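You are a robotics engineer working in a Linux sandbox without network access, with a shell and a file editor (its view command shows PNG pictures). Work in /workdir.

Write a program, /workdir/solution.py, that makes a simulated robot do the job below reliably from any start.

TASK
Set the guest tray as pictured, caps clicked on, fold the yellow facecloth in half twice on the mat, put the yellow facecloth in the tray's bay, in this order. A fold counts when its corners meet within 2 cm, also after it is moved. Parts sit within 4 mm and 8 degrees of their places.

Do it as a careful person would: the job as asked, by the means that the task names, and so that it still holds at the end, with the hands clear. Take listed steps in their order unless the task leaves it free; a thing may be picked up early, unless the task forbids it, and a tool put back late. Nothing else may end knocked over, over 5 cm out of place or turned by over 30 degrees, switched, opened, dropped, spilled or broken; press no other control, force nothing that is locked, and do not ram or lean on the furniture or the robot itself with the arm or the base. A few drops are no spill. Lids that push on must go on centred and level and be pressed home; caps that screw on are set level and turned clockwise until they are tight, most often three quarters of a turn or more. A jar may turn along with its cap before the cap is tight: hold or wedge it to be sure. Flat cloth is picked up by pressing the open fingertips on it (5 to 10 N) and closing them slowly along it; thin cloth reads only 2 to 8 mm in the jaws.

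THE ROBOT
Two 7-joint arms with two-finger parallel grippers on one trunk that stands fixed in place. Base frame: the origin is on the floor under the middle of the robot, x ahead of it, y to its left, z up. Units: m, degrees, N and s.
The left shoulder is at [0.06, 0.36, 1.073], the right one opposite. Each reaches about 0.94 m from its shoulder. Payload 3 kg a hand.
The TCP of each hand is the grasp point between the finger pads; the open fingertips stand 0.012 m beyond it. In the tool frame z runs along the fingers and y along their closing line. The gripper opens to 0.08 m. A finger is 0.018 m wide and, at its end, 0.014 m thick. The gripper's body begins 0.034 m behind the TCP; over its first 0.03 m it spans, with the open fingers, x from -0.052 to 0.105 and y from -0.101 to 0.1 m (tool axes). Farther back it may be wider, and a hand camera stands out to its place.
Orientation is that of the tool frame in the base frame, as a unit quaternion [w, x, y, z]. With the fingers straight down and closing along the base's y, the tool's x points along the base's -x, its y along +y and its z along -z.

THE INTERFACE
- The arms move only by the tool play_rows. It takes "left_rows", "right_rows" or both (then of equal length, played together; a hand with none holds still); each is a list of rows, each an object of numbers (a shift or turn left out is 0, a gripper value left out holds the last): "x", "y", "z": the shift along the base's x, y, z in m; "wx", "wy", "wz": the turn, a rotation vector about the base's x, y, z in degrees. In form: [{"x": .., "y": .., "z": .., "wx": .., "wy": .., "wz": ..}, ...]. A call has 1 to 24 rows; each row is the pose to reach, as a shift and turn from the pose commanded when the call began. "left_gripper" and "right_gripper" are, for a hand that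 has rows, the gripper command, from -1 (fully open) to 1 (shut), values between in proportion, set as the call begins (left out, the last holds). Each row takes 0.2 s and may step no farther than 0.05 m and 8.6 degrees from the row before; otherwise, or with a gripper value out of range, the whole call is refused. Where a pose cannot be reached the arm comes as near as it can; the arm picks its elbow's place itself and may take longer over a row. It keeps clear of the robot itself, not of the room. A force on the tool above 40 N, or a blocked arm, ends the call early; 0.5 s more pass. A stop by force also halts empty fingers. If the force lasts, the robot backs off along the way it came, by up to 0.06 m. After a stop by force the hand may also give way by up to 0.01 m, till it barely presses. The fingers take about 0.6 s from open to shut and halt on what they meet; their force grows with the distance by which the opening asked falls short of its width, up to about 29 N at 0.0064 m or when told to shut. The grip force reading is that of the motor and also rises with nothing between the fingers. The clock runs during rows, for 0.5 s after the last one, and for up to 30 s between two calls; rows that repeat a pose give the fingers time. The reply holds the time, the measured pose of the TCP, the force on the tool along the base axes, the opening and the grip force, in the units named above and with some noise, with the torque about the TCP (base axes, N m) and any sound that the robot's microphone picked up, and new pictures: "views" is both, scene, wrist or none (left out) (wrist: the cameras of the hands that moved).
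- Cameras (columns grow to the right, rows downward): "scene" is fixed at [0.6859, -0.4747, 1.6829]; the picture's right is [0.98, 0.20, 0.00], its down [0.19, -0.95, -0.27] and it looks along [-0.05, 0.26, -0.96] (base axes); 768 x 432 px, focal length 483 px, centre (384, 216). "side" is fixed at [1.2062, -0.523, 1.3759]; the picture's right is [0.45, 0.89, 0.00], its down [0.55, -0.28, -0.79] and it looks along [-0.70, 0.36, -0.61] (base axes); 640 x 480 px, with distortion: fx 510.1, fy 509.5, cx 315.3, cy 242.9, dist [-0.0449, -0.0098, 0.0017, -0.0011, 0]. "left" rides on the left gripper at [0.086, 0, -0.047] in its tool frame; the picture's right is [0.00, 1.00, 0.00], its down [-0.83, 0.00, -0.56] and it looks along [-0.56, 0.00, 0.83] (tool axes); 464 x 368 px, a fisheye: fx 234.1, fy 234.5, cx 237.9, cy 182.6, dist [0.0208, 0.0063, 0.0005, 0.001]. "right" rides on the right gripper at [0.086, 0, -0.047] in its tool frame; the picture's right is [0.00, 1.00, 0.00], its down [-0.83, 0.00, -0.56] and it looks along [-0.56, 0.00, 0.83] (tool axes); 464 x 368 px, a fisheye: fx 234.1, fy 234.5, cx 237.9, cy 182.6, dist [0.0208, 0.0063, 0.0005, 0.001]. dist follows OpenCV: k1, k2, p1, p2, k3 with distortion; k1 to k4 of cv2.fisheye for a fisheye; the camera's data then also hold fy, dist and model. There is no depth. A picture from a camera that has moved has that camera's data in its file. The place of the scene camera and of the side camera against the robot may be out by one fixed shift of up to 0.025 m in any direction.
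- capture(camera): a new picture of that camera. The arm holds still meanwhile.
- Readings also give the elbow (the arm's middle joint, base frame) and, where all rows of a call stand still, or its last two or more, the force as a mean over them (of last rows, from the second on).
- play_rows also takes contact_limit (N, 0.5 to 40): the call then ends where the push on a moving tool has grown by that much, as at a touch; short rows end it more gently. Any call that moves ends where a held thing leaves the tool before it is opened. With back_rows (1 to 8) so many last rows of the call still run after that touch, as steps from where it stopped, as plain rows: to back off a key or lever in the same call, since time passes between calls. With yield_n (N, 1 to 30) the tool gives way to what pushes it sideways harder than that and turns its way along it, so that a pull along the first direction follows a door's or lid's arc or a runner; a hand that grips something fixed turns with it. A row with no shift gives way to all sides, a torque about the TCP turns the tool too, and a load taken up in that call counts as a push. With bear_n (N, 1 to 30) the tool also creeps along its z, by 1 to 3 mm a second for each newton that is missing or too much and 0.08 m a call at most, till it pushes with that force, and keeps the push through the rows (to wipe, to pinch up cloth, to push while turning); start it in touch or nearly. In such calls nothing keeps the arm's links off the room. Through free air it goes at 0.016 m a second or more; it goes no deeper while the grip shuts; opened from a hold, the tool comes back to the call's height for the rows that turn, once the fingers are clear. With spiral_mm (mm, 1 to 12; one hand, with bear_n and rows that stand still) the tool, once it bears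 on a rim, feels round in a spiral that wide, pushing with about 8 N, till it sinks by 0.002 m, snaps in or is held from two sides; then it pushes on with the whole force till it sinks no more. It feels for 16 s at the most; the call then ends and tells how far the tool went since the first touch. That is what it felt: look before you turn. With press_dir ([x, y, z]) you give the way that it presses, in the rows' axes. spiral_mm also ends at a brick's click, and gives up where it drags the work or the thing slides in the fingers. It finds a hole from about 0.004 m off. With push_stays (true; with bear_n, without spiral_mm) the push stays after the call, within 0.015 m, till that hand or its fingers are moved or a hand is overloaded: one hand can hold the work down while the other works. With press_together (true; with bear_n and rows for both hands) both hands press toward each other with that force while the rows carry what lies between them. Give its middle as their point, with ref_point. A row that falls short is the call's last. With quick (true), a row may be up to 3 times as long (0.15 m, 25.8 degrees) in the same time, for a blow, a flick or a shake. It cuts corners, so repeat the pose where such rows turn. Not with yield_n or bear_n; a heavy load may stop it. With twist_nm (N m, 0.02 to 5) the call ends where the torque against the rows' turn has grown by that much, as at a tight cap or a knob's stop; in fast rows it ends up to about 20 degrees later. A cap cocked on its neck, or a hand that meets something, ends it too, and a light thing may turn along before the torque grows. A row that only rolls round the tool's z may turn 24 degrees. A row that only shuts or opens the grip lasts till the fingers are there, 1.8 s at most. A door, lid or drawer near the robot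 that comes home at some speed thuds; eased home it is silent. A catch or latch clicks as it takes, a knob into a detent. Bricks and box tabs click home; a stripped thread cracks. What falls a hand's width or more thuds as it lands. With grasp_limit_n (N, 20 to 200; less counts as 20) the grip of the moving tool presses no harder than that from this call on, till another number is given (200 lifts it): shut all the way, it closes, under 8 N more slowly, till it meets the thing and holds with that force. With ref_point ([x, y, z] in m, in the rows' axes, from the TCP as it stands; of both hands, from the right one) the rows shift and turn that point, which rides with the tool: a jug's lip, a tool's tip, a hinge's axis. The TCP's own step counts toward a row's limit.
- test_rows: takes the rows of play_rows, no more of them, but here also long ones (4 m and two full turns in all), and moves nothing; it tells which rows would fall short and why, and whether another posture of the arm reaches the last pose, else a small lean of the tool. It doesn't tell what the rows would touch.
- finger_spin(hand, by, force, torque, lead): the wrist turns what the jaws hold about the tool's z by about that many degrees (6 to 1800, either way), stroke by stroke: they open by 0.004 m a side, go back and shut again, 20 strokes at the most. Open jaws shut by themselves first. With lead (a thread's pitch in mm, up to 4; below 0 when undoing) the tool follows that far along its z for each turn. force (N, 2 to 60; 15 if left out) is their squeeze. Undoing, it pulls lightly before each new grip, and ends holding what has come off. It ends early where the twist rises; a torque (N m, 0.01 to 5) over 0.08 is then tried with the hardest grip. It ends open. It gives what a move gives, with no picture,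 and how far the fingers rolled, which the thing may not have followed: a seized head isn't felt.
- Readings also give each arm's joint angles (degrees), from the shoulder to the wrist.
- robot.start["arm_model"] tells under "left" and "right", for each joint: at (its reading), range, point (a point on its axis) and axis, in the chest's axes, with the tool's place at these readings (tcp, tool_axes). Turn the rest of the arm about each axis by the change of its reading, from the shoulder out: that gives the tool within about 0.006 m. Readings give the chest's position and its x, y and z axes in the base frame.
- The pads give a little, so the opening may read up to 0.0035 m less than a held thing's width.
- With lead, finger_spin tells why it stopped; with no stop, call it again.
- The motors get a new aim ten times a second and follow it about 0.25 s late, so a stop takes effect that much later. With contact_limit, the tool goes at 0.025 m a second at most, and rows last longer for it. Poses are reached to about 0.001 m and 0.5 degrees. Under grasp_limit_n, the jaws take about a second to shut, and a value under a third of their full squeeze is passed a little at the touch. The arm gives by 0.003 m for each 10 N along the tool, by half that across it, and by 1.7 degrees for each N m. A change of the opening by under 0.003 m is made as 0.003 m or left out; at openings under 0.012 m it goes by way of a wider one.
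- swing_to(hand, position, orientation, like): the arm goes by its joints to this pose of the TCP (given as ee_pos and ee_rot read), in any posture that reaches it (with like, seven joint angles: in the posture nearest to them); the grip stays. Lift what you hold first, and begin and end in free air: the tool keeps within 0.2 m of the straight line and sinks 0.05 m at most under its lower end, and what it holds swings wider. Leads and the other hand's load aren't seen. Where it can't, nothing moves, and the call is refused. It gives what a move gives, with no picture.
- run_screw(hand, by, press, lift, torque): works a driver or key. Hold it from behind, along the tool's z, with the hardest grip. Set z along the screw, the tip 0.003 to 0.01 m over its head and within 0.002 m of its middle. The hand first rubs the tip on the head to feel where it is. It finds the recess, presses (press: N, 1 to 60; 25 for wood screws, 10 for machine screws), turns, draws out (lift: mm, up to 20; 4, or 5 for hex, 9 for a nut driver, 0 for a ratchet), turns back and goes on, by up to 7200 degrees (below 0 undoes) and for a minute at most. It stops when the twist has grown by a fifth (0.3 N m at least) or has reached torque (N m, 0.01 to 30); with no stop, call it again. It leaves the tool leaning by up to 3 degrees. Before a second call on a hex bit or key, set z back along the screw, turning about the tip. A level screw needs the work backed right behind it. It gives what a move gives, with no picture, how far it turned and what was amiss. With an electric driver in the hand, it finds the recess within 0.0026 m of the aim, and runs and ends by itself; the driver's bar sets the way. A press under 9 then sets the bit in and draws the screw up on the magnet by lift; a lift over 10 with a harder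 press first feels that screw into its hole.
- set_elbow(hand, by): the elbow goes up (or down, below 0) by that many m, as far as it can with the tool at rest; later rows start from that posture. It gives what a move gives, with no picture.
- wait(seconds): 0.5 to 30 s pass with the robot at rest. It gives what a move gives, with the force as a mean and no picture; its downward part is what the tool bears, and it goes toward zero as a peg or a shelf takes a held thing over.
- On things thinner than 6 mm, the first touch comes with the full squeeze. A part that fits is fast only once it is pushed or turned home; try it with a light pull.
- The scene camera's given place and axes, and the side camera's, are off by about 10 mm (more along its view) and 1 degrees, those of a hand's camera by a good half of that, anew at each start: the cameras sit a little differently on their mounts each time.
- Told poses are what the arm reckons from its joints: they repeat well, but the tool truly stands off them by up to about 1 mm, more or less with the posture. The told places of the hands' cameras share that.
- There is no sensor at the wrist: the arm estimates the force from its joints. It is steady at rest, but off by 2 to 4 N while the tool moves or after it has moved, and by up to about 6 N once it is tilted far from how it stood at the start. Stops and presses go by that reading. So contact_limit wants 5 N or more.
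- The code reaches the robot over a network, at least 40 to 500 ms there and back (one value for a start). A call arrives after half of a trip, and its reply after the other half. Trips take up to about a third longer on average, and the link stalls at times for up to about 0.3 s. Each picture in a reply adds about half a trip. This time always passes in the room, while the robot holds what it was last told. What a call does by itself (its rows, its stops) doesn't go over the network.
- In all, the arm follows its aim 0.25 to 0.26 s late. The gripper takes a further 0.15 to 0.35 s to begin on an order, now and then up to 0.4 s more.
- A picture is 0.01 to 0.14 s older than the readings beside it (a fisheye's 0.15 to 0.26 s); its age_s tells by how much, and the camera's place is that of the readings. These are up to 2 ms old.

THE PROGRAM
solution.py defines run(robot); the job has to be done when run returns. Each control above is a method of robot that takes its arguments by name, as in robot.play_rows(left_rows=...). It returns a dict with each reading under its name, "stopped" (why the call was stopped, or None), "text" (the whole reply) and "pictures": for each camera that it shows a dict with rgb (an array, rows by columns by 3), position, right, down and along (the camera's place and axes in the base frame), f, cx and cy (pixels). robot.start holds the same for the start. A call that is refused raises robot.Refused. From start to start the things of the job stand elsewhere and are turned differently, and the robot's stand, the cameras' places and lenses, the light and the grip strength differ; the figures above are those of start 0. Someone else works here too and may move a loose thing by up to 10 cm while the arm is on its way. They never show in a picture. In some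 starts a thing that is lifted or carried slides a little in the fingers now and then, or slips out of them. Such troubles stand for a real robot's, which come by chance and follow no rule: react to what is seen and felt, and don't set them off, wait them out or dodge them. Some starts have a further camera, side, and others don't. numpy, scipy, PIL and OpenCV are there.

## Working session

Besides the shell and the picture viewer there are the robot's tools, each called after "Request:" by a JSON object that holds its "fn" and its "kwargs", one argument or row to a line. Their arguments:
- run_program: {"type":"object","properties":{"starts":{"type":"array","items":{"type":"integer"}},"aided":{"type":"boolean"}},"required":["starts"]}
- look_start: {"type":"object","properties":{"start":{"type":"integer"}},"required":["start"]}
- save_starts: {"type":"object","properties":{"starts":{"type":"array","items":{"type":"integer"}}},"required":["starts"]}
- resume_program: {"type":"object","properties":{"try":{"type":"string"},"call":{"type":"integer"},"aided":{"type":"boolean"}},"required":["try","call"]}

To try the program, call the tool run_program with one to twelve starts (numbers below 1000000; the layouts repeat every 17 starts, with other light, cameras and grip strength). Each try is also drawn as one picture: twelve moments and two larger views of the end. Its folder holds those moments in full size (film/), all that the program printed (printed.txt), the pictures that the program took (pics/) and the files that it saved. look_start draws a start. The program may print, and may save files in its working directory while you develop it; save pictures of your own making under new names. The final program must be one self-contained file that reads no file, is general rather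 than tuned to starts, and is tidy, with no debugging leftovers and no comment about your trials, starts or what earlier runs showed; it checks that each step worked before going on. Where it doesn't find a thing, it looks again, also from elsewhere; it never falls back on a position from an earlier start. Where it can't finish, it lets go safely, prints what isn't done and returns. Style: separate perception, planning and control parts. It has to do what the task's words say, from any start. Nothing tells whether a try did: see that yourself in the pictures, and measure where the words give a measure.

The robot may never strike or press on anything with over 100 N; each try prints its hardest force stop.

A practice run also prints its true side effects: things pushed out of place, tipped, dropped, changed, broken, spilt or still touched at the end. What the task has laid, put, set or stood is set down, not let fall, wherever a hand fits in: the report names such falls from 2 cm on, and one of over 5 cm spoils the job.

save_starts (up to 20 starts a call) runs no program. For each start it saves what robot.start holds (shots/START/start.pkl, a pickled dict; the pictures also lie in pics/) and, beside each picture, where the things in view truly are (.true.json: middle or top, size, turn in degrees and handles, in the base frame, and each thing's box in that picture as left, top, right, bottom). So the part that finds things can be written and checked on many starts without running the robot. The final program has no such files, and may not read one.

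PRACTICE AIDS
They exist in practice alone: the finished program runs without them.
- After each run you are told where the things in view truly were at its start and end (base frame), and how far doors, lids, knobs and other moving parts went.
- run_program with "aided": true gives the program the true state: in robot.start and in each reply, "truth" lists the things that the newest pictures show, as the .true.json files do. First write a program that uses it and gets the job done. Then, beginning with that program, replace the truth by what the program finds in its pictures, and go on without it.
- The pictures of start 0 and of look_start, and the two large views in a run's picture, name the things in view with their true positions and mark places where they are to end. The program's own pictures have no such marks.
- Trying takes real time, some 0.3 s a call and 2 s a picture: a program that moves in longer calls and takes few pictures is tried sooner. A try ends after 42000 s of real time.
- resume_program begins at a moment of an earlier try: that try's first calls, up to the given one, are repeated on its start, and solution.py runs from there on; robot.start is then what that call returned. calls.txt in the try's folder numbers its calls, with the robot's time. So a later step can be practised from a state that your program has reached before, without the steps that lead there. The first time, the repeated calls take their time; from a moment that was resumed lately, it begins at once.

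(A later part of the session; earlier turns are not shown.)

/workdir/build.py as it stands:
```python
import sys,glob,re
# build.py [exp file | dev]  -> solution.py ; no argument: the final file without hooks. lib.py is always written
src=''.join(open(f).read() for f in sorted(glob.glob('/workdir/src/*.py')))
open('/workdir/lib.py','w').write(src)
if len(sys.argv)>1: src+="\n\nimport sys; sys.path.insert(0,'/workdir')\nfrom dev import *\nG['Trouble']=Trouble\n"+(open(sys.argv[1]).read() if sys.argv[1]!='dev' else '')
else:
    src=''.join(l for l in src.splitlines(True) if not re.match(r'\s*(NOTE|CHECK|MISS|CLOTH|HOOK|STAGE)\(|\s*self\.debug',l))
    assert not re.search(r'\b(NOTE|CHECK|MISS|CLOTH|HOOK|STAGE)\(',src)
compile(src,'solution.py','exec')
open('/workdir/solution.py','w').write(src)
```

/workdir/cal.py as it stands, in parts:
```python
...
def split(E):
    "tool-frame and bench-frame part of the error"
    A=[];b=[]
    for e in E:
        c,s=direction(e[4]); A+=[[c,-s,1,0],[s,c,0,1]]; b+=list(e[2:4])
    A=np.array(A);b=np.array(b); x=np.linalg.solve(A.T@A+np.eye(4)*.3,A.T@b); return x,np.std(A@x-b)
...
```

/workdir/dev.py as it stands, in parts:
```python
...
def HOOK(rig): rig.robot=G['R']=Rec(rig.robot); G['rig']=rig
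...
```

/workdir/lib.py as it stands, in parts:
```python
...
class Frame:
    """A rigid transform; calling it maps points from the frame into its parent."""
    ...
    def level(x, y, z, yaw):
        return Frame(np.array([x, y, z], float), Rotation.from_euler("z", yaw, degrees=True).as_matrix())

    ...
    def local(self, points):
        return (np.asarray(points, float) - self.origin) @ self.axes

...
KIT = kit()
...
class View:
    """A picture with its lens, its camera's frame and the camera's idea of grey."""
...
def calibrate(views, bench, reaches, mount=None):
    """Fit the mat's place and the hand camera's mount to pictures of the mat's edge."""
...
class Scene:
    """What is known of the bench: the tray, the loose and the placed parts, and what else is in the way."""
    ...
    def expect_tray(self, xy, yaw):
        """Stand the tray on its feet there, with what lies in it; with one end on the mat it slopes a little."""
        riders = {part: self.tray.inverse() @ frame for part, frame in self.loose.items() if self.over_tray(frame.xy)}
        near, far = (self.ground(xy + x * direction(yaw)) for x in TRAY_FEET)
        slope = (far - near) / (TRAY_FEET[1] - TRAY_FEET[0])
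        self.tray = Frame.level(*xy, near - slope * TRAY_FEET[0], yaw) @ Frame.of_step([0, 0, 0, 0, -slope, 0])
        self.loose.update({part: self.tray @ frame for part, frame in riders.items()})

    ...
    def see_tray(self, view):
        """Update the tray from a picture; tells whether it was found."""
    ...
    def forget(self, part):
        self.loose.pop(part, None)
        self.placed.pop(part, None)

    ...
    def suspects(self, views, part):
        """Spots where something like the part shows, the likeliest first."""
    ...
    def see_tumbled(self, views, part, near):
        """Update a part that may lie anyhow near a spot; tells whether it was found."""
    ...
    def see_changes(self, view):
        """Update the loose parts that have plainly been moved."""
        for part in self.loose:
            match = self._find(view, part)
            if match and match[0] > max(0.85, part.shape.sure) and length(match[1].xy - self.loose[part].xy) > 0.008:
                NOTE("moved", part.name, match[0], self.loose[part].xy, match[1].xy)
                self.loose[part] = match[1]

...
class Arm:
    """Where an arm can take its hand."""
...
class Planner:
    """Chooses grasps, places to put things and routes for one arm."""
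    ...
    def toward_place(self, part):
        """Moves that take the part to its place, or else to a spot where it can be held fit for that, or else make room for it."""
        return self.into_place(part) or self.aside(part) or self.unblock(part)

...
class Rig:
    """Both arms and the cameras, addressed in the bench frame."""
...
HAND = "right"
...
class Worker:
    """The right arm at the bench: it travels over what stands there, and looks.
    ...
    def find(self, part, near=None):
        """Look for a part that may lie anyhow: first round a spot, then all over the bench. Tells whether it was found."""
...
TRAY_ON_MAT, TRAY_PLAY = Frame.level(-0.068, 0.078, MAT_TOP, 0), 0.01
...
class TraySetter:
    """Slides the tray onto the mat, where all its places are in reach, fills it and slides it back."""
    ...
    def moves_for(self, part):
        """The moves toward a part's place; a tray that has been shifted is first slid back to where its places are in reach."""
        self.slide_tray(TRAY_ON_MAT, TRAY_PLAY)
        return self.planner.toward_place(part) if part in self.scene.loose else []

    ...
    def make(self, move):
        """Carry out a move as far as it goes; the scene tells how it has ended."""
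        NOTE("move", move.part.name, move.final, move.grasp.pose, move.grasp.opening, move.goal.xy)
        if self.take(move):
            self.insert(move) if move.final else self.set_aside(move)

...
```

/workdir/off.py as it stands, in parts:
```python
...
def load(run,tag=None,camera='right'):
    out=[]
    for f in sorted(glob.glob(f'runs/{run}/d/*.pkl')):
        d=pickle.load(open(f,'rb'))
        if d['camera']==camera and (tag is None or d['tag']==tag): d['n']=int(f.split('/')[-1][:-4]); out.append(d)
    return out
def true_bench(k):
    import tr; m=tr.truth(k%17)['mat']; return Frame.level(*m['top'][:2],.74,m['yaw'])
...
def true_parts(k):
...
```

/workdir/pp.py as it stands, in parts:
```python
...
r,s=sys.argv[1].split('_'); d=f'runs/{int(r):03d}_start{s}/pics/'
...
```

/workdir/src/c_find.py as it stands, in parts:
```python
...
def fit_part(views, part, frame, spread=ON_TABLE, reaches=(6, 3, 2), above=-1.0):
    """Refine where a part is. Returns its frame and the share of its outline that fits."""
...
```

View /workdir/runs/053_start129/film.png

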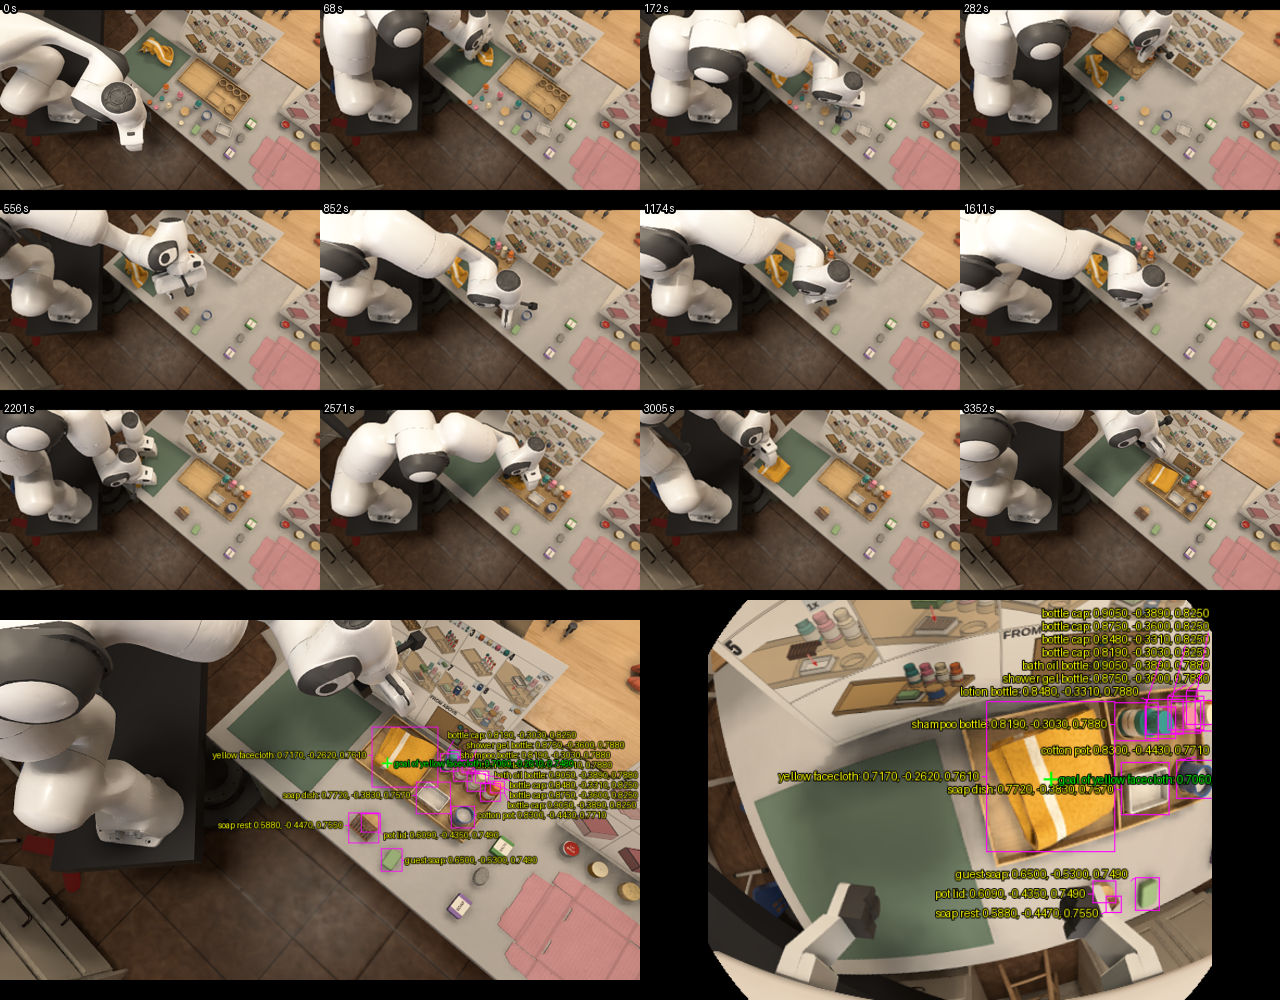

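```bash
cd /workdir && cat pp.py; sed -n 178,215p runs/053_start129/calls.txt | tr '\n' ';'; ls runs/053_start129/pics | grep png | sed -n 45,90p | tr '\n' ' '
```

```text
"pp.py run_start n n n ... [scale]: montage of program pictures by call number"
import sys,glob,cv2,numpy as np
r,s=sys.argv[1].split('_'); d=f'runs/{int(r):03d}_start{s}/pics/'
ims=[]
for n in sys.argv[2:]:
    im=cv2.imread(glob.glob(d+'%03d_*.png'%int(n))[0]); im=cv2.resize(im,(400,317),interpolation=cv2.INTER_AREA); cv2.putText(im,n,(5,20),0,.7,(0,0,255),2); ims.append(im)
while len(ims)%3: ims.append(ims[0]*0)
cv2.imwrite('v/a.png',np.vstack([np.hstack(ims[i:i+3]) for i in range(0,len(ims),3)]))
178 437.1 s play_rows;179 438.2 s play_rows;180 440.1 s play_rows;181 442.6 s play_rows;182 444.1 s play_rows;183 447.8 s play_rows;184 451.1 s play_rows;185 451.6 s capture;186 454.4 s play_rows;187 454.9 s capture;188 459.9 s play_rows;189 460.3 s capture;190 465.2 s play_rows;191 465.6 s capture;192 469.8 s play_rows;193 473.0 s play_rows;194 473.4 s capture;195 478.0 s play_rows;196 480.3 s play_rows;197 481.6 s play_rows;198 485.3 s play_rows;199 488.8 s play_rows;200 489.2 s capture;201 491.6 s play_rows;202 494.0 s play_rows;203 495.5 s play_rows;204 498.7 s play_rows;205 499.1 s capture;206 503.9 s play_rows;207 504.4 s capture;208 505.8 s play_rows;209 510.0 s play_rows;210 512.3 s play_rows;211 513.4 s play_rows;212 517.3 s play_rows;213 519.7 s play_rows;214 521.2 s play_rows;215 526.2 s play_rows;1123_right.png 1138_right.png 1161_right.png 116_right.png 1186_right.png 1188_right.png 1211_right.png 121_right.png 1237_right.png 1239_right.png 124_right.png 1259_right.png 1261_right.png 1263_right.png 1279_right.png 1281_right.png 1283_right.png 1299_right.png 1304_right.png 1306_right.png 131_right.png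 1322_right.png 1345_right.png 1372_right.png 137_right.png 1392_right.png 1394_right.png 1396_right.png 139_right.png 1406_right.png 1408_right.png 1410_right.png 1426_right.png 1430_right.png 1447_right.png 1449_right.png 1452_right.png 145_right.png 150_right.png 153_right.png 158_right.png 165_right.png 167_right.png 174_right.png 181_right.png 183_right.png 
```

```bash
cd /workdir && L=$(ls runs/053_start129/pics | grep png | sed 's/_.*//' | sort -n | awk '$1>205 && $1<290' | head -18); echo $L; ./py pp.py 53_129 $(echo $L | cut -d' ' -f1-12)
```

```text
212 214 224 226 228 230 234 240 246 248 258 260 262 264 267 271 273 275
```

View /workdir/v/a.png

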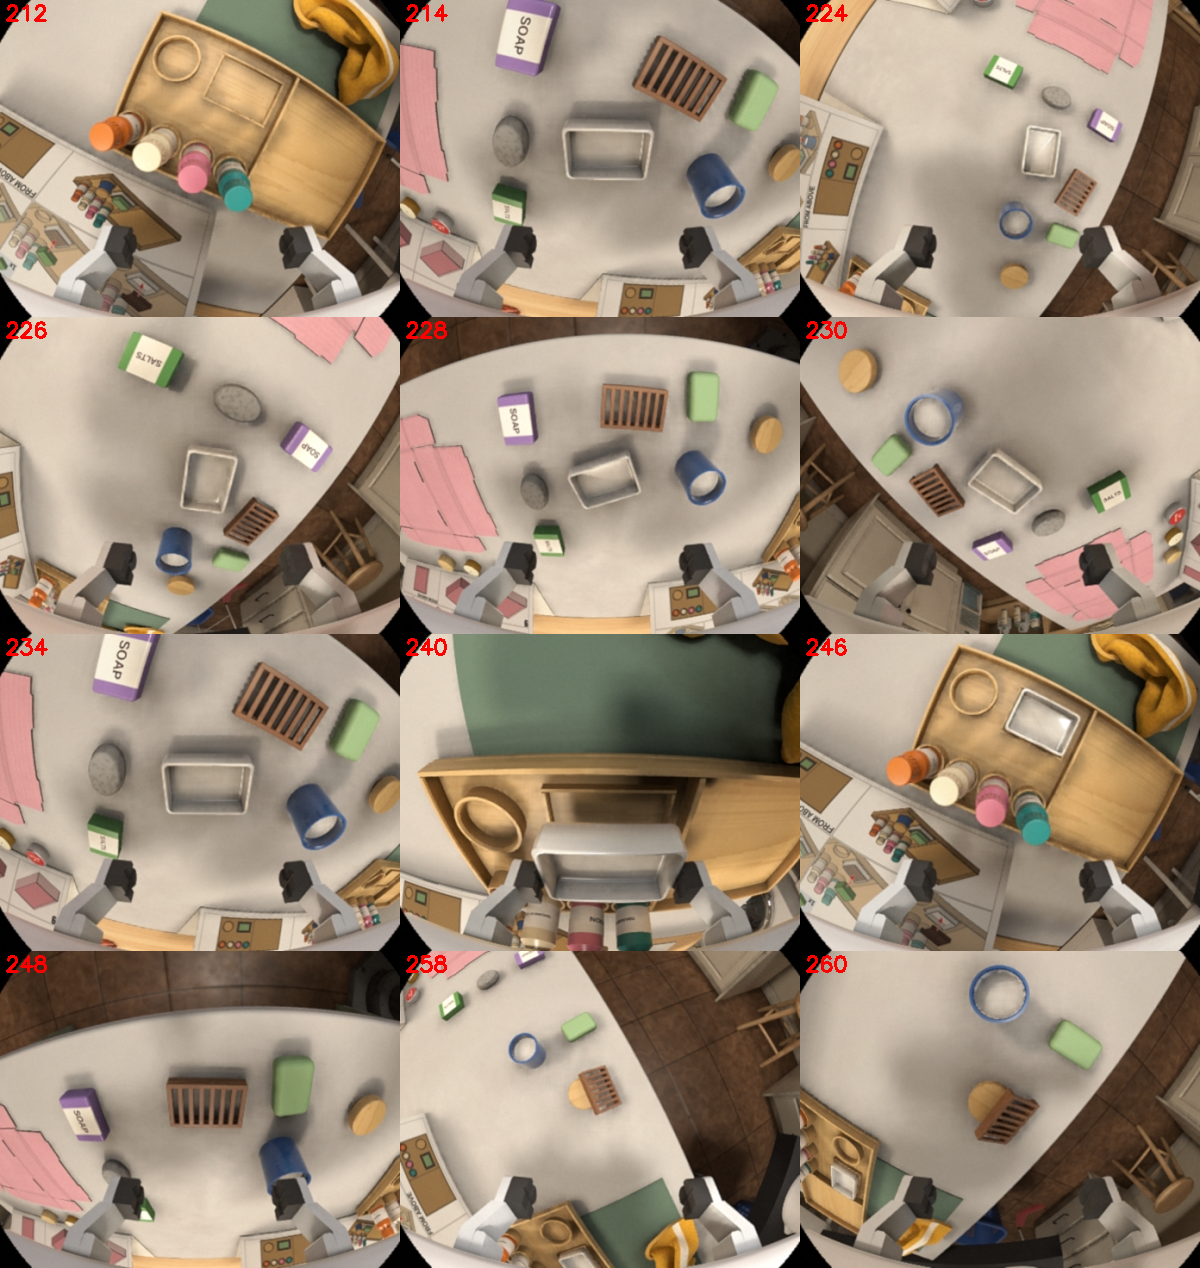

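```bash
cd /workdir && cat > rp.py <<'E'
"replay helpers for final-build runs"
from off import *
import json
from PIL import Image
class Run:
    def __init__(s,name):
        s.d='/workdir/runs/'+name; s.k=int(name.split('start')[1])
        s.ns=sorted(int(f.split('/')[-1].split('_')[0]) for f in glob.glob(s.d+'/pics/*_right.png'))
        b=true_bench(s.k); views=[View(s.pic(n),b) for n in s.ns[1:7]]
        s.grey=np.median([v.grey for v in views],axis=0)
        for v in views: v.grey=s.grey
        s.bench,s.mount,share=calibrate(views,b,(45,30,20,12,6,3,2,2),None)
        st=pickle.load(open(f'/workdir/shots/{s.k%17}/start.pkl','rb'))
        chest=Frame(np.array(st['chest position']),np.array(st['chest axes']).T); s.arm=Arm(s.bench.local(chest(st['arm_model']['right']['point'][0])))
    def pic(s,n):
        f=glob.glob(s.d+'/pics/%03d_right.png'%n)[0]
        d=json.load(open(f[:-3]+'json')); d['rgb']=np.array(Image.open(f).convert('RGB')); return d
    def view(s,n): return View(s.pic(n),s.bench,s.mount,s.grey)
P_={p.name:p for p in KIT}
E
cat > a44.py <<'E'
from rp import *
R=Run('053_start129'); s=Scene(); s.expect_tray(TRAY_ON_MAT.xy,0); s.loose=true_parts(129)
for p in KIT[:9]: s.forget(p); s.placed[p]=Frame.level(*p.place,0)
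rest=P_['soap rest']; s.forget(rest); lib.NOTE=print
print('true',R.bench.local(np.array([.588,-.447,.755])),R.bench.local(np.array([.609,-.435,.749])))
v=R.view(258); s.see_changes(v); sp=s.suspects([v],rest); print(sp)
print(s.see_tumbled([R.view(n) for n in (260,262,264)],rest,sp[0]))
if rest in s.loose:
    f=s.loose[rest]; print(f([0,0,.006]),f.yaw,f.tilt); P=Planner(s,R.arm)
    print([(m.final,m.grasp.pose,m.grasp.opening,m.part.name) for m in P.toward_place(rest)])
print([n for n in R.ns if 255<n<480])
E
./py a44.py; ./py pp.py 53_129 262 264 267 271 273 275 $(ls runs/053_start129/pics | grep png | sed 's/_.*//' | sort -n | awk '$1>275' | head -6)
```

```text
true [ 0.32 -0.14  0.02] [ 0.32 -0.11  0.01]
[array([ 0.32, -0.14])]
M tumbled soap rest 0.76 [ 0.32 -0.13  0.02] 44
True
[ 0.32 -0.14  0.02] 176.08170702617457 44.242851815695836
[(False, array([  0.  ,   0.  ,   0.02, 270.  , -15.  ,   0.  ]), 0.078, 'soap rest'), (False, array([  0.  ,   0.  ,   0.02, 270.  , -15.  ,   0.  ]), 0.078, 'soap rest'), (False, array([  0.  ,   0.  ,   0.02, 270.  , -25.  ,   0.  ]), 0.078, 'soap rest'), (False, array([  0.  ,   0.  ,   0.02, 270.  , -15.  ,   0.  ]), 0.071, 'soap rest')]
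[258, 260, 262, 264, 267, 271, 273, 275, 277, 280, 284, 286, 288, 290, 293, 296, 299, 301, 303, 306, 311, 313, 315, 317, 320, 323, 326, 328, 330, 333, 336, 340, 343, 345, 348, 351, 353, 355, 357, 361, 365, 367, 369, 371, 374, 378, 380, 382, 384, 387, 390, 395, 397, 399, 402, 405, 407, 409, 411, 415, 418, 420, 422, 424, 427, 430, 432, 435, 437, 440, 442, 444, 446, 448, 450, 452, 454, 457, 460, 462, 464, 466, 468, 471, 473, 475, 477]
```

View /workdir/v/a.png

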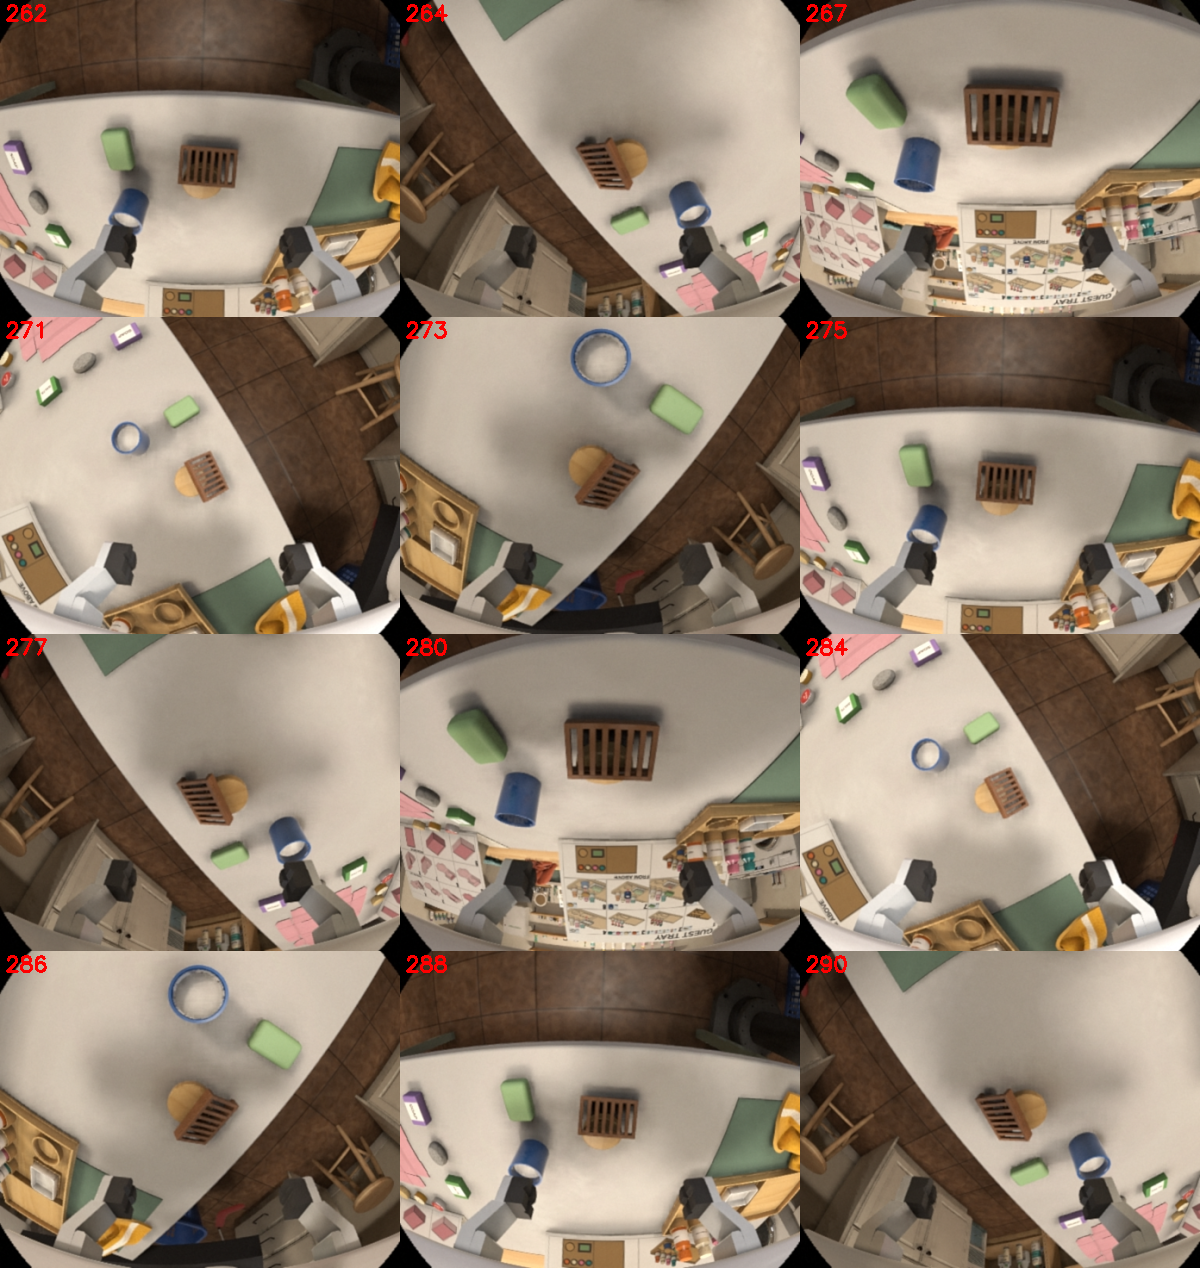

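```bash
cd /workdir && cat > cn.py <<'E'
"cn.py run pic... : call numbers of pictures"
import sys,glob
d='runs/'+sys.argv[1]; ns=sorted(int(f.split('/')[-1].split('_')[0]) for f in glob.glob(d+'/pics/*.png')); ns=[n for n in ns if n]
cs=[l.split()[0] for l in open(d+'/calls.txt') if 'capture' in l]
print(len(ns),len(cs),[(n,cs[ns.index(int(n))]) for n in sys.argv[2:]])
E
./py cn.py 053_start129 248 258 264 267 271
cat > exp/rep.py <<'E'
def run(robot):
    import rp
    R=rp.Run('053_start129')
    if 'arm_model' not in robot.start: robot.start['arm_model']=pickle.load(open('/workdir/shots/0/start.pkl','rb'))['arm_model']
    rig=Rig(robot); HOOK(rig)
    rig.bench=Frame(R.bench.origin,R.bench.axes); rig.mounts[HAND]=Frame(R.mount.origin,R.mount.axes); rig.greys[HAND]=R.grey
    w=Worker(rig); s=w.scene; s.expect_tray(TRAY_ON_MAT.xy,0); s.see_tray(View(R.pic(246),rig.bench,rig.mounts[HAND],R.grey))
    tp={p.name:f for p,f in rp.true_parts(129).items()}
    for p in KIT[:9]: s.placed[p]=Frame.level(*p.place,0)
    for p in KIT[10:]: s.loose[p]=Frame(tp[p.name].origin,tp[p.name].axes)
    t=TraySetter(w); rest=KIT[9]; w.find(rest,np.array([.32,-.14]))
    for k in range(4):
        if rest not in s.placed and (m:=t.moves_for(rest)): t.make(m[0])
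E
python build.py exp/rep.py
```

```text
379 379 [('248', '207'), ('258', '216'), ('264', '222'), ('267', '225'), ('271', '228')]
```

Request:
{"fn": "resume_program", "kwargs": {
  "try": "053_start129",
  "call": 215,
  "aided": true
}}

```text
start 129: the program crashed; ended at 526 s after 0 calls; force stops 0; side effects: none; picture: runs/054_start129/film.png
truly, at the start (base frame, m): soap dish middle [0.785, -0.541, 0.749], turned -28.0 degrees; soap rest middle [0.709, -0.57, 0.746], turned -51.0 degrees; guest soap middle [0.65, -0.53, 0.749], turned 48.0 degrees; cotton pot middle [0.707, -0.469, 0.763], turned -50.0 degrees; pot lid middle [0.607, -0.436, 0.749], turned -140.0 degrees; shampoo bottle middle [0.671, -0.412, 0.78], turned -172.0 degrees; lotion bottle middle [0.589, -0.36, 0.78], turned 161.0 degrees; shower gel bottle middle [0.526, -0.41, 0.78], turned 56.0 degrees; bath oil bottle middle [0.522, -0.312, 0.78], turned -43.0 degrees; bottle cap middle [0.497, -0.358, 0.748], turned -68.0 degrees; bottle cap middle [0.464, -0.403, 0.748], turned -127.0 degrees; bottle cap middle [0.583, -0.492, 0.748], turned -13.0 degrees; bottle cap middle [0.433, -0.373, 0.748], turned 131.0 degrees; yellow facecloth middle [0.483, -0.068, 0.77], its own corners [[0.386, -0.066, 0.753], [0.464, -0.079, 0.746], [0.551, -0.186, 0.766], [0.406, -0.038, 0.755]], 27% lying open; mat top [0.46, -0.127, 0.743], turned -45.0 degrees; tray's bay top [0.707, -0.261, 0.748], turned -45.0 degrees
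truly, at the end (base frame, m): soap dish middle [0.531, -0.146, 0.759], turned -46.0 degrees; soap rest middle [0.588, -0.447, 0.755], turned -49.0 degrees; guest soap middle [0.65, -0.53, 0.749], turned 48.0 degrees; cotton pot middle [0.707, -0.469, 0.763], turned -50.0 degrees; pot lid middle [0.609, -0.435, 0.749], turned -140.0 degrees; shampoo bottle middle [0.578, -0.066, 0.79], turned -169.0 degrees; lotion bottle middle [0.607, -0.095, 0.789], turned -109.0 degrees; shower gel bottle middle [0.634, -0.124, 0.789], turned 145.0 degrees; bath oil bottle middle [0.664, -0.153, 0.789], turned 45.0 degrees; bottle cap middle [0.578, -0.066, 0.827], turned -8.0 degrees; bottle cap middle [0.607, -0.095, 0.826], turned -2.0 degrees; bottle cap middle [0.634, -0.124, 0.826], turned 60.0 degrees; bottle cap middle [0.664, -0.153, 0.826], turned -173.0 degrees; yellow facecloth middle [0.363, -0.168, 0.768], its own corners [[0.341, -0.113, 0.746], [0.334, -0.204, 0.746], [0.378, -0.295, 0.748], [0.327, -0.092, 0.746]], 25% lying open; mat top [0.46, -0.127, 0.743], turned -45.0 degrees; guest tray middle [0.525, -0.084, 0.756], turned -45.0 degrees
Traceback (most recent call last):
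  File "solution.py", line 2652, in run
    R=rp.Run('053_start129')
  File "/workdir/rp.py", line 9, in __init__
    b=true_bench(s.k); views=[View(s.pic(n),b) for n in s.ns[1:7]]
  File "/workdir/off.py", line 11, in true_bench
    import tr; m=tr.truth(k%17)['mat']; return Frame.level(*m['top'][:2],.74,m['yaw'])
                 ~~~~~~~~~~~~~~^^^^^^^
KeyError: 'mat'
```

```bash
cd /workdir && cat > a45.py <<'E'
from rp import *
R=Run('053_start129'); s=Scene(); s.expect_tray(TRAY_ON_MAT.xy,0); s.see_tray(R.view(246))
pickle.dump(dict(b=(R.bench.origin,R.bench.axes),m=(R.mount.origin,R.mount.axes),g=R.grey,t=(s.tray.xy,s.tray.yaw),p={p.name:(f.origin,f.axes) for p,f in true_parts(129).items()}),open('/workdir/v/r129.pkl','wb'))
E
./py a45.py; cat > exp/rep.py <<'E'
def run(robot):
    R=pickle.load(open('/workdir/v/r129.pkl','rb'))
    if 'arm_model' not in robot.start: robot.start['arm_model']=pickle.load(open('/workdir/shots/0/start.pkl','rb'))['arm_model']
    rig=Rig(robot); HOOK(rig)
    rig.bench=Frame(*R['b']); rig.mounts[HAND]=Frame(*R['m']); rig.greys[HAND]=R['g']
    w=Worker(rig); s=w.scene; s.expect_tray(*R['t'])
    for p in KIT[:9]: s.placed[p]=Frame.level(*p.place,0)
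    for p in KIT[10:]: s.loose[p]=Frame(*R['p'][p.name])
    t=TraySetter(w); rest=KIT[9]; w.find(rest,np.array([.32,-.14]))
    for k in range(4):
        if rest not in s.placed and (m:=t.moves_for(rest)): t.make(m[0])
E
python build.py exp/rep.py
```

```text
(no output)
```

Request:
{"fn": "resume_program", "kwargs": {
  "try": "053_start129",
  "call": 215,
  "aided": true
}}

```text
start 129: the program ran to its end; ended at 635 s after 45 calls; force stops 0; side effects: none; picture: runs/055_start129/film.png
truly, at the start (base frame, m): soap dish middle [0.785, -0.541, 0.749], turned -28.0 degrees; soap rest middle [0.709, -0.57, 0.746], turned -51.0 degrees; guest soap middle [0.65, -0.53, 0.749], turned 48.0 degrees; cotton pot middle [0.707, -0.469, 0.763], turned -50.0 degrees; pot lid middle [0.607, -0.436, 0.749], turned -140.0 degrees; shampoo bottle middle [0.671, -0.412, 0.78], turned -172.0 degrees; lotion bottle middle [0.589, -0.36, 0.78], turned 161.0 degrees; shower gel bottle middle [0.526, -0.41, 0.78], turned 56.0 degrees; bath oil bottle middle [0.522, -0.312, 0.78], turned -43.0 degrees; bottle cap middle [0.497, -0.358, 0.748], turned -68.0 degrees; bottle cap middle [0.464, -0.403, 0.748], turned -127.0 degrees; bottle cap middle [0.583, -0.492, 0.748], turned -13.0 degrees; bottle cap middle [0.433, -0.373, 0.748], turned 131.0 degrees; yellow facecloth middle [0.483, -0.068, 0.77], its own corners [[0.386, -0.066, 0.753], [0.464, -0.079, 0.746], [0.551, -0.186, 0.766], [0.406, -0.038, 0.755]], 27% lying open; mat top [0.46, -0.127, 0.743], turned -45.0 degrees; tray's bay top [0.707, -0.261, 0.748], turned -45.0 degrees
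truly, at the end (base frame, m): soap dish middle [0.531, -0.147, 0.759], turned -46.0 degrees; soap rest middle [0.53, -0.147, 0.76], turned -46.0 degrees; guest soap middle [0.65, -0.53, 0.749], turned 48.0 degrees; cotton pot middle [0.707, -0.469, 0.763], turned -50.0 degrees; pot lid middle [0.609, -0.435, 0.749], turned -140.0 degrees; shampoo bottle middle [0.578, -0.066, 0.79], turned -169.0 degrees; lotion bottle middle [0.607, -0.095, 0.789], turned -109.0 degrees; shower gel bottle middle [0.634, -0.124, 0.789], turned 145.0 degrees; bath oil bottle middle [0.664, -0.153, 0.789], turned 45.0 degrees; bottle cap middle [0.578, -0.066, 0.827], turned -8.0 degrees; bottle cap middle [0.607, -0.095, 0.826], turned -2.0 degrees; bottle cap middle [0.634, -0.124, 0.826], turned 60.0 degrees; bottle cap middle [0.664, -0.153, 0.826], turned -173.0 degrees; yellow facecloth middle [0.363, -0.168, 0.768], its own corners [[0.341, -0.113, 0.746], [0.334, -0.204, 0.746], [0.378, -0.295, 0.748], [0.327, -0.092, 0.746]], 25% lying open; mat top [0.46, -0.127, 0.743], turned -45.0 degrees; tray's bay top [0.465, -0.024, 0.751], turned -45.0 degrees
```

```bash
cd /workdir; grep -v "miss" runs/055_start129/log.txt | cut -c1-230 | head -50; sed -n 222,262p runs/053_start129/calls.txt | tr '\n' ';'
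```

```text
 #1 n=2 t=527.5 {'right_gripper': -1.0} r [0.5774, -0.4093, 0.9529] F[-0.6, 0.4, 0.6] w80.0 g0  
 #2 capture right 
> seek soap rest
 #3 n=15 t=532.2 {'right_gripper': -1.0} r [0.6091, -0.45, 0.8812] F[-0.3, -1.0, 0.5] w80.0 g0  
 #4 capture right seek soap rest
 #5 n=19 t=537.6 {'right_gripper': -1.0} r [0.5651, -0.4694, 0.8867] F[-0.1, -0.3, 0.8] w80.0 g0  
 #6 capture right seek soap rest
 #7 n=17 t=542.6 {'right_gripper': -1.0} r [0.5802, -0.4118, 0.887] F[0.3, -1.1, 0.3] w80.0 g0  
 #8 capture right seek soap rest
> M tumbled soap rest 0.7700 [ 0.316 -0.134  0.015] 44
> CHECK tumbled soap rest err mm [-0.5 -1.7  4.8] yaw -0.1 tilt est 43.6 true 29
> move soap rest False [  0.       0.       0.0155 270.     -15.       0.    ] 0.0780 [ 0.2   -0.138]
 #9 n=12 t=547.1 {'right_gripper': -0.95} r [0.5815, -0.4362, 0.8874] F[-0.6, 0.2, -0.4] w80.0 g0  
 #10 n=11 t=550.3 {'right_gripper': -0.95} r [0.5817, -0.4524, 0.8462] F[-1.9, 0.1, -1.1] w80.0 g0  
 #11 capture right move soap rest
 #12 n=12 t=554.5 {'right_gripper': -1.0} r [0.5807, -0.4328, 0.9523] F[-0.5, -1.1, 1.2] w80.0 g0  
 #13 n=11 t=557.6 {'right_gripper': -1.0} r [0.5789, -0.4031, 0.9531] F[0.2, -0.4, 0.3] w80.0 g0  
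 #14 capture right move soap rest
> seek soap rest
 #15 n=15 t=562.5 {'right_gripper': -1.0} r [0.6093, -0.4498, 0.8808] F[-0.3, -0.2, 0.8] w80.0 g0  
 #16 capture right seek soap rest
 #17 n=19 t=567.9 {'right_gripper': -1.0} r [0.5657, -0.4694, 0.8864] F[0.5, 0.9, 0.6] w80.0 g0  
 #18 capture right seek soap rest
 #19 n=17 t=572.9 {'right_gripper': -1.0} r [0.58, -0.4118, 0.8865] F[-1.3, -0.3, 1.1] w80.0 g0  
 #20 capture right seek soap rest
> M tumbled soap rest 0.7700 [ 0.316 -0.134  0.016] 44
> CHECK tumbled soap rest err mm [-0.5 -1.6  4.9] yaw 0.0 tilt est 43.7 true 29
> move soap rest False [  0.       0.       0.0155 270.     -15.       0.    ] 0.0780 [ 0.2   -0.138]
 #21 n=11 t=577.2 {'right_gripper': -0.95} r [0.5806, -0.4344, 0.8862] F[-0.3, -0.7, 0.2] w80.0 g0  
 #22 n=11 t=580.3 {'right_gripper': -0.95} r [0.5813, -0.4526, 0.8464] F[-2.4, 0.5, -1.1] w80.0 g0  
 #23 capture right move soap rest
 #24 n=12 t=584.6 {'right_gripper': -1.0} r [0.5807, -0.4331, 0.9529] F[-0.3, -0.4, 1.6] w80.0 g0  
 #25 n=11 t=587.8 {'right_gripper': -1.0} r [0.5795, -0.4029, 0.9528] F[0.5, -0.6, 1.2] w80.0 g0  
 #26 capture right move soap rest
> seek soap rest
 #27 n=15 t=592.6 {'right_gripper': -1.0} r [0.6076, -0.4516, 0.8811] F[-0.1, -0.6, 0.2] w80.0 g0  
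 #28 capture right seek soap rest
 #29 n=19 t=597.9 {'right_gripper': -1.0} r [0.5638, -0.4703, 0.8872] F[0.0, 0.1, 0.1] w80.0 g0  
 #30 capture right seek soap rest
 #31 n=19 t=603.4 {'right_gripper': -1.0} r [0.5788, -0.4139, 0.8868] F[-0.6, 0.1, 0.3] w80.0 g0  
 #32 capture right seek soap rest
> M tumbled soap rest 0.7300 [ 0.316 -0.133  0.01 ] 30
> CHECK tumbled soap rest err mm [-0.4  0.6 -0.1] yaw -0.1 tilt est 29.8 true 29
> move soap rest True [ 0.      0.      0.0185 90.      0.      0.    ] 0.0780 [0.0625 0.0362]
 #33 n=12 t=607.8 {'right_gripper': -0.95} r [0.5813, -0.4368, 0.8866] F[-0.7, -0.9, -1.4] w80.0 g0  
 #34 n=11 t=610.9 {'right_gripper': -0.95} r [0.5832, -0.4506, 0.845] F[-1.4, -1.3, -0.8] w80.0 g0  
 #35 capture right move soap rest
> CHECK seen soap rest err mm [-0.8  1.8 -0.1] yaw 0.1 tilt est 29.8 true 29
 #36 n=4 t=615.7 {'contact_limit': 10} r [0.5838, -0.4495, 0.7655] F[-1.2, -1.3, -0.9] w80.0 g0  
 #37 n=5 t=618.0 {'right_gripper': 1.0} r [0.5837, -0.4491, 0.7652] F[-1.3, -1.0, -0.7] w61.1 g34  
222 541.9 s capture;223 546.0 s play_rows;224 549.2 s play_rows;225 549.6 s capture;226 553.4 s play_rows;227 556.5 s play_rows;228 556.9 s capture;229 561.4 s play_rows;230 561.8 s capture;231 566.8 s play_rows;232 567.2 s capture;233 571.8 s play_rows;234 572.2 s capture;235 576.4 s play_rows;236 579.5 s play_rows;237 579.9 s capture;238 583.7 s play_rows;239 586.9 s play_rows;240 587.2 s capture;241 591.6 s play_rows;242 592.0 s capture;243 597.0 s play_rows;244 597.5 s capture;245 602.2 s play_rows;246 602.7 s capture;247 607.0 s play_rows;248 610.2 s play_rows;249 610.7 s capture;250 614.5 s play_rows;251 617.7 s play_rows;252 618.1 s capture;253 622.7 s play_rows;254 623.1 s capture;255 628.0 s play_rows;256 628.4 s capture;257 633.3 s play_rows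;258 633.7 s capture;259 637.9 s play_rows;260 641.0 s play_rows;261 641.5 s capture;262 643.6 s play_rows;
```

```bash
cd /workdir && sed -n 60,150p src/c_find.py; cat > a44.py <<'E'
from rp import *
import time
R=Run('053_start129'); s=Scene(); s.expect_tray(TRAY_ON_MAT.xy,0); s.loose=true_parts(129)
for p in KIT[:9]: s.forget(p); s.placed[p]=Frame.level(*p.place,0)
rest=P_['soap rest']; lib.NOTE=print
for ns in ((260,262,264),(260,262,264,267),(273,275,277,280),(286,288,290,293),(258,260,262,264)):
    s.forget(rest); t=time.time(); vs=[R.view(n) for n in ns]
    print(ns,s.see_tumbled(vs,rest,np.array([.32,-.14])),time.time()-t)
    if rest in s.loose: print([round(fit_part([v],rest,s.loose[rest])[1],2) for v in vs])
E
./py a44.py
```

```text
        return views[k].project(points)

    values, _ = fit_edges(trace, project, (0.03, 0.03, 3, 0.01, 0.01, 0.02, 0.02, 0.02, 0.02), reaches)
    shares = [clear[view.shows(edge)].mean() for view, (edge, *_, clear) in zip(views, trace(values, 1.5))]
    return *frames(values), float(np.mean(shares))


def true_up(mount, landmarks):
    """Correct a camera's mount so that each landmark is seen on one spot from all sides.

    A landmark is a list of sightings, each the camera's frame and the point at which it was seen.
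    """
    spread = np.repeat([0.002, 0.005], 3)

    def misses(values):
        scatter = []
        for sightings in landmarks:
            spots = []
            for camera, point in sightings:
                moved = camera @ Frame.of_step(values * spread)
                ray = moved.axes @ camera.local(point)
                spots.append(moved.xy + ray[:2] * (point[2] - moved.origin[2]) / ray[2])
            scatter.append(np.ravel(spots - np.mean(spots, axis=0)) / 0.0003)
        return np.concatenate([values, *scatter])

    landmarks = [sightings for sightings in landmarks
                 if len(sightings) > 1 and np.ptp([point for _, point in sightings], axis=0).max() < 0.007]
    return mount @ Frame.of_step(optimize.least_squares(misses, np.zeros(6)).x * spread)


def fit_lines(views, image, lines, frame, spread, reaches, ridge=False):
    """Fit a thing's frame to pictures, shifting and turning it along the bench's axes.

    image(view) is what to trace, and lines(view, frame) lists the thing's closed lines and which points count.
    """
    def moved(values):
        step = Frame.of_step(values)
        return Frame(frame.origin + step.origin, step.axes @ frame.axes)

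    def trace(values, reach):
        placed, traced = moved(values), []
        for view in views:
            pieces = []
            for loop, counts in lines(view, placed):
                _, *edge = trace_edge(view, image(view), placed(loop), reach, ridge)
                pieces.append([column[counts] for column in (loop, *edge)])
            traced.append([np.concatenate(column) for column in zip(*pieces)])
        return traced

    values, share = fit_edges(trace, lambda trial, k, points: views[k].project(moved(trial)(points)),
                              spread, reaches, 0.0 if ridge else 1.1)
    return moved(values), share


def outlines(view, shape, frame, above=-1.0):
    """The outline of a shape in a picture, in the shape's own frame, and where it shows the shape's colour."""
    hulls = []
    for rings in shape.solids:
        points = np.vstack(rings)
        pixels = view.project(frame(points)).astype(np.float32)
        order = cv2.convexHull(pixels, returnPoints=False).ravel()
        hulls.append((resample(points[order], 2.0, pixels[order]), pixels[order]))
    lines = []
    for loop, own in hulls:
        counts = loop[:, 2] > above
        if shape.label:
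            counts &= (loop[:, 2] < shape.label[0]) | (loop[:, 2] > shape.label[1])
        for other in (hull for _, hull in hulls if hull is not own):
            counts &= [cv2.pointPolygonTest(other, tuple(pixel), True) < -1 for pixel in view.project(frame(loop))]
        lines.append((loop, counts))
    return lines


def fit_part(views, part, frame, spread=ON_TABLE, reaches=(6, 3, 2), above=-1.0):
    """Refine where a part is. Returns its frame and the share of its outline that fits."""
    if part.shape is DISH:
        rim = [(DISH_RIM, np.ones(len(DISH_RIM), bool))]
        return fit_lines(views, lambda view: view.white_ridges, lambda *_: rim, frame, spread, reaches, ridge=True)
    if part.shape.is_round and frame.tilt < UPRIGHT:
        spread = (*spread[:5], 0)
    return fit_lines(views, lambda view: view.likeness(part.colour), lambda view, placed: outlines(view, part.shape, placed, above),
                     frame, spread, reaches)


def patches(views, part, chart, z, count, masks=(0,)):
    """The patches at a height that look most like the part from above, as (score, xy, yaw); masked pixels are left out."""
    shape = part.shape

    def weights(x, y):
        distance = np.hypot(x, y) - shape.radius if shape.is_round else box_distance(x, y, shape.half)
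        band = (distance > 0.002) & (distance < 0.008)
M tumbled soap rest 0.76 [ 0.32 -0.13  0.02] 44
(260, 262, 264) True 0.43247270584106445
[0.75, 0.84, 0.74]
M tumbled soap rest 0.76 [ 0.32 -0.13  0.01] 27
(260, 262, 264, 267) True 0.4908719062805176
[0.67, 0.87, 0.68, 0.96]
M tumbled soap rest 0.76 [ 0.32 -0.13  0.01] 27
(273, 275, 277, 280) True 0.48632073402404785
[0.65, 0.89, 0.69, 0.95]
M tumbled soap rest 0.75 [ 0.32 -0.13  0.01] 26
(286, 288, 290, 293) True 0.5011346340179443
[0.66, 0.88, 0.66, 0.93]
M tumbled soap rest 0.8 [ 0.32 -0.13  0.02] 44
(258, 260, 262, 264) True 0.4628469944000244
[0.91, 0.75, 0.83, 0.73]
```

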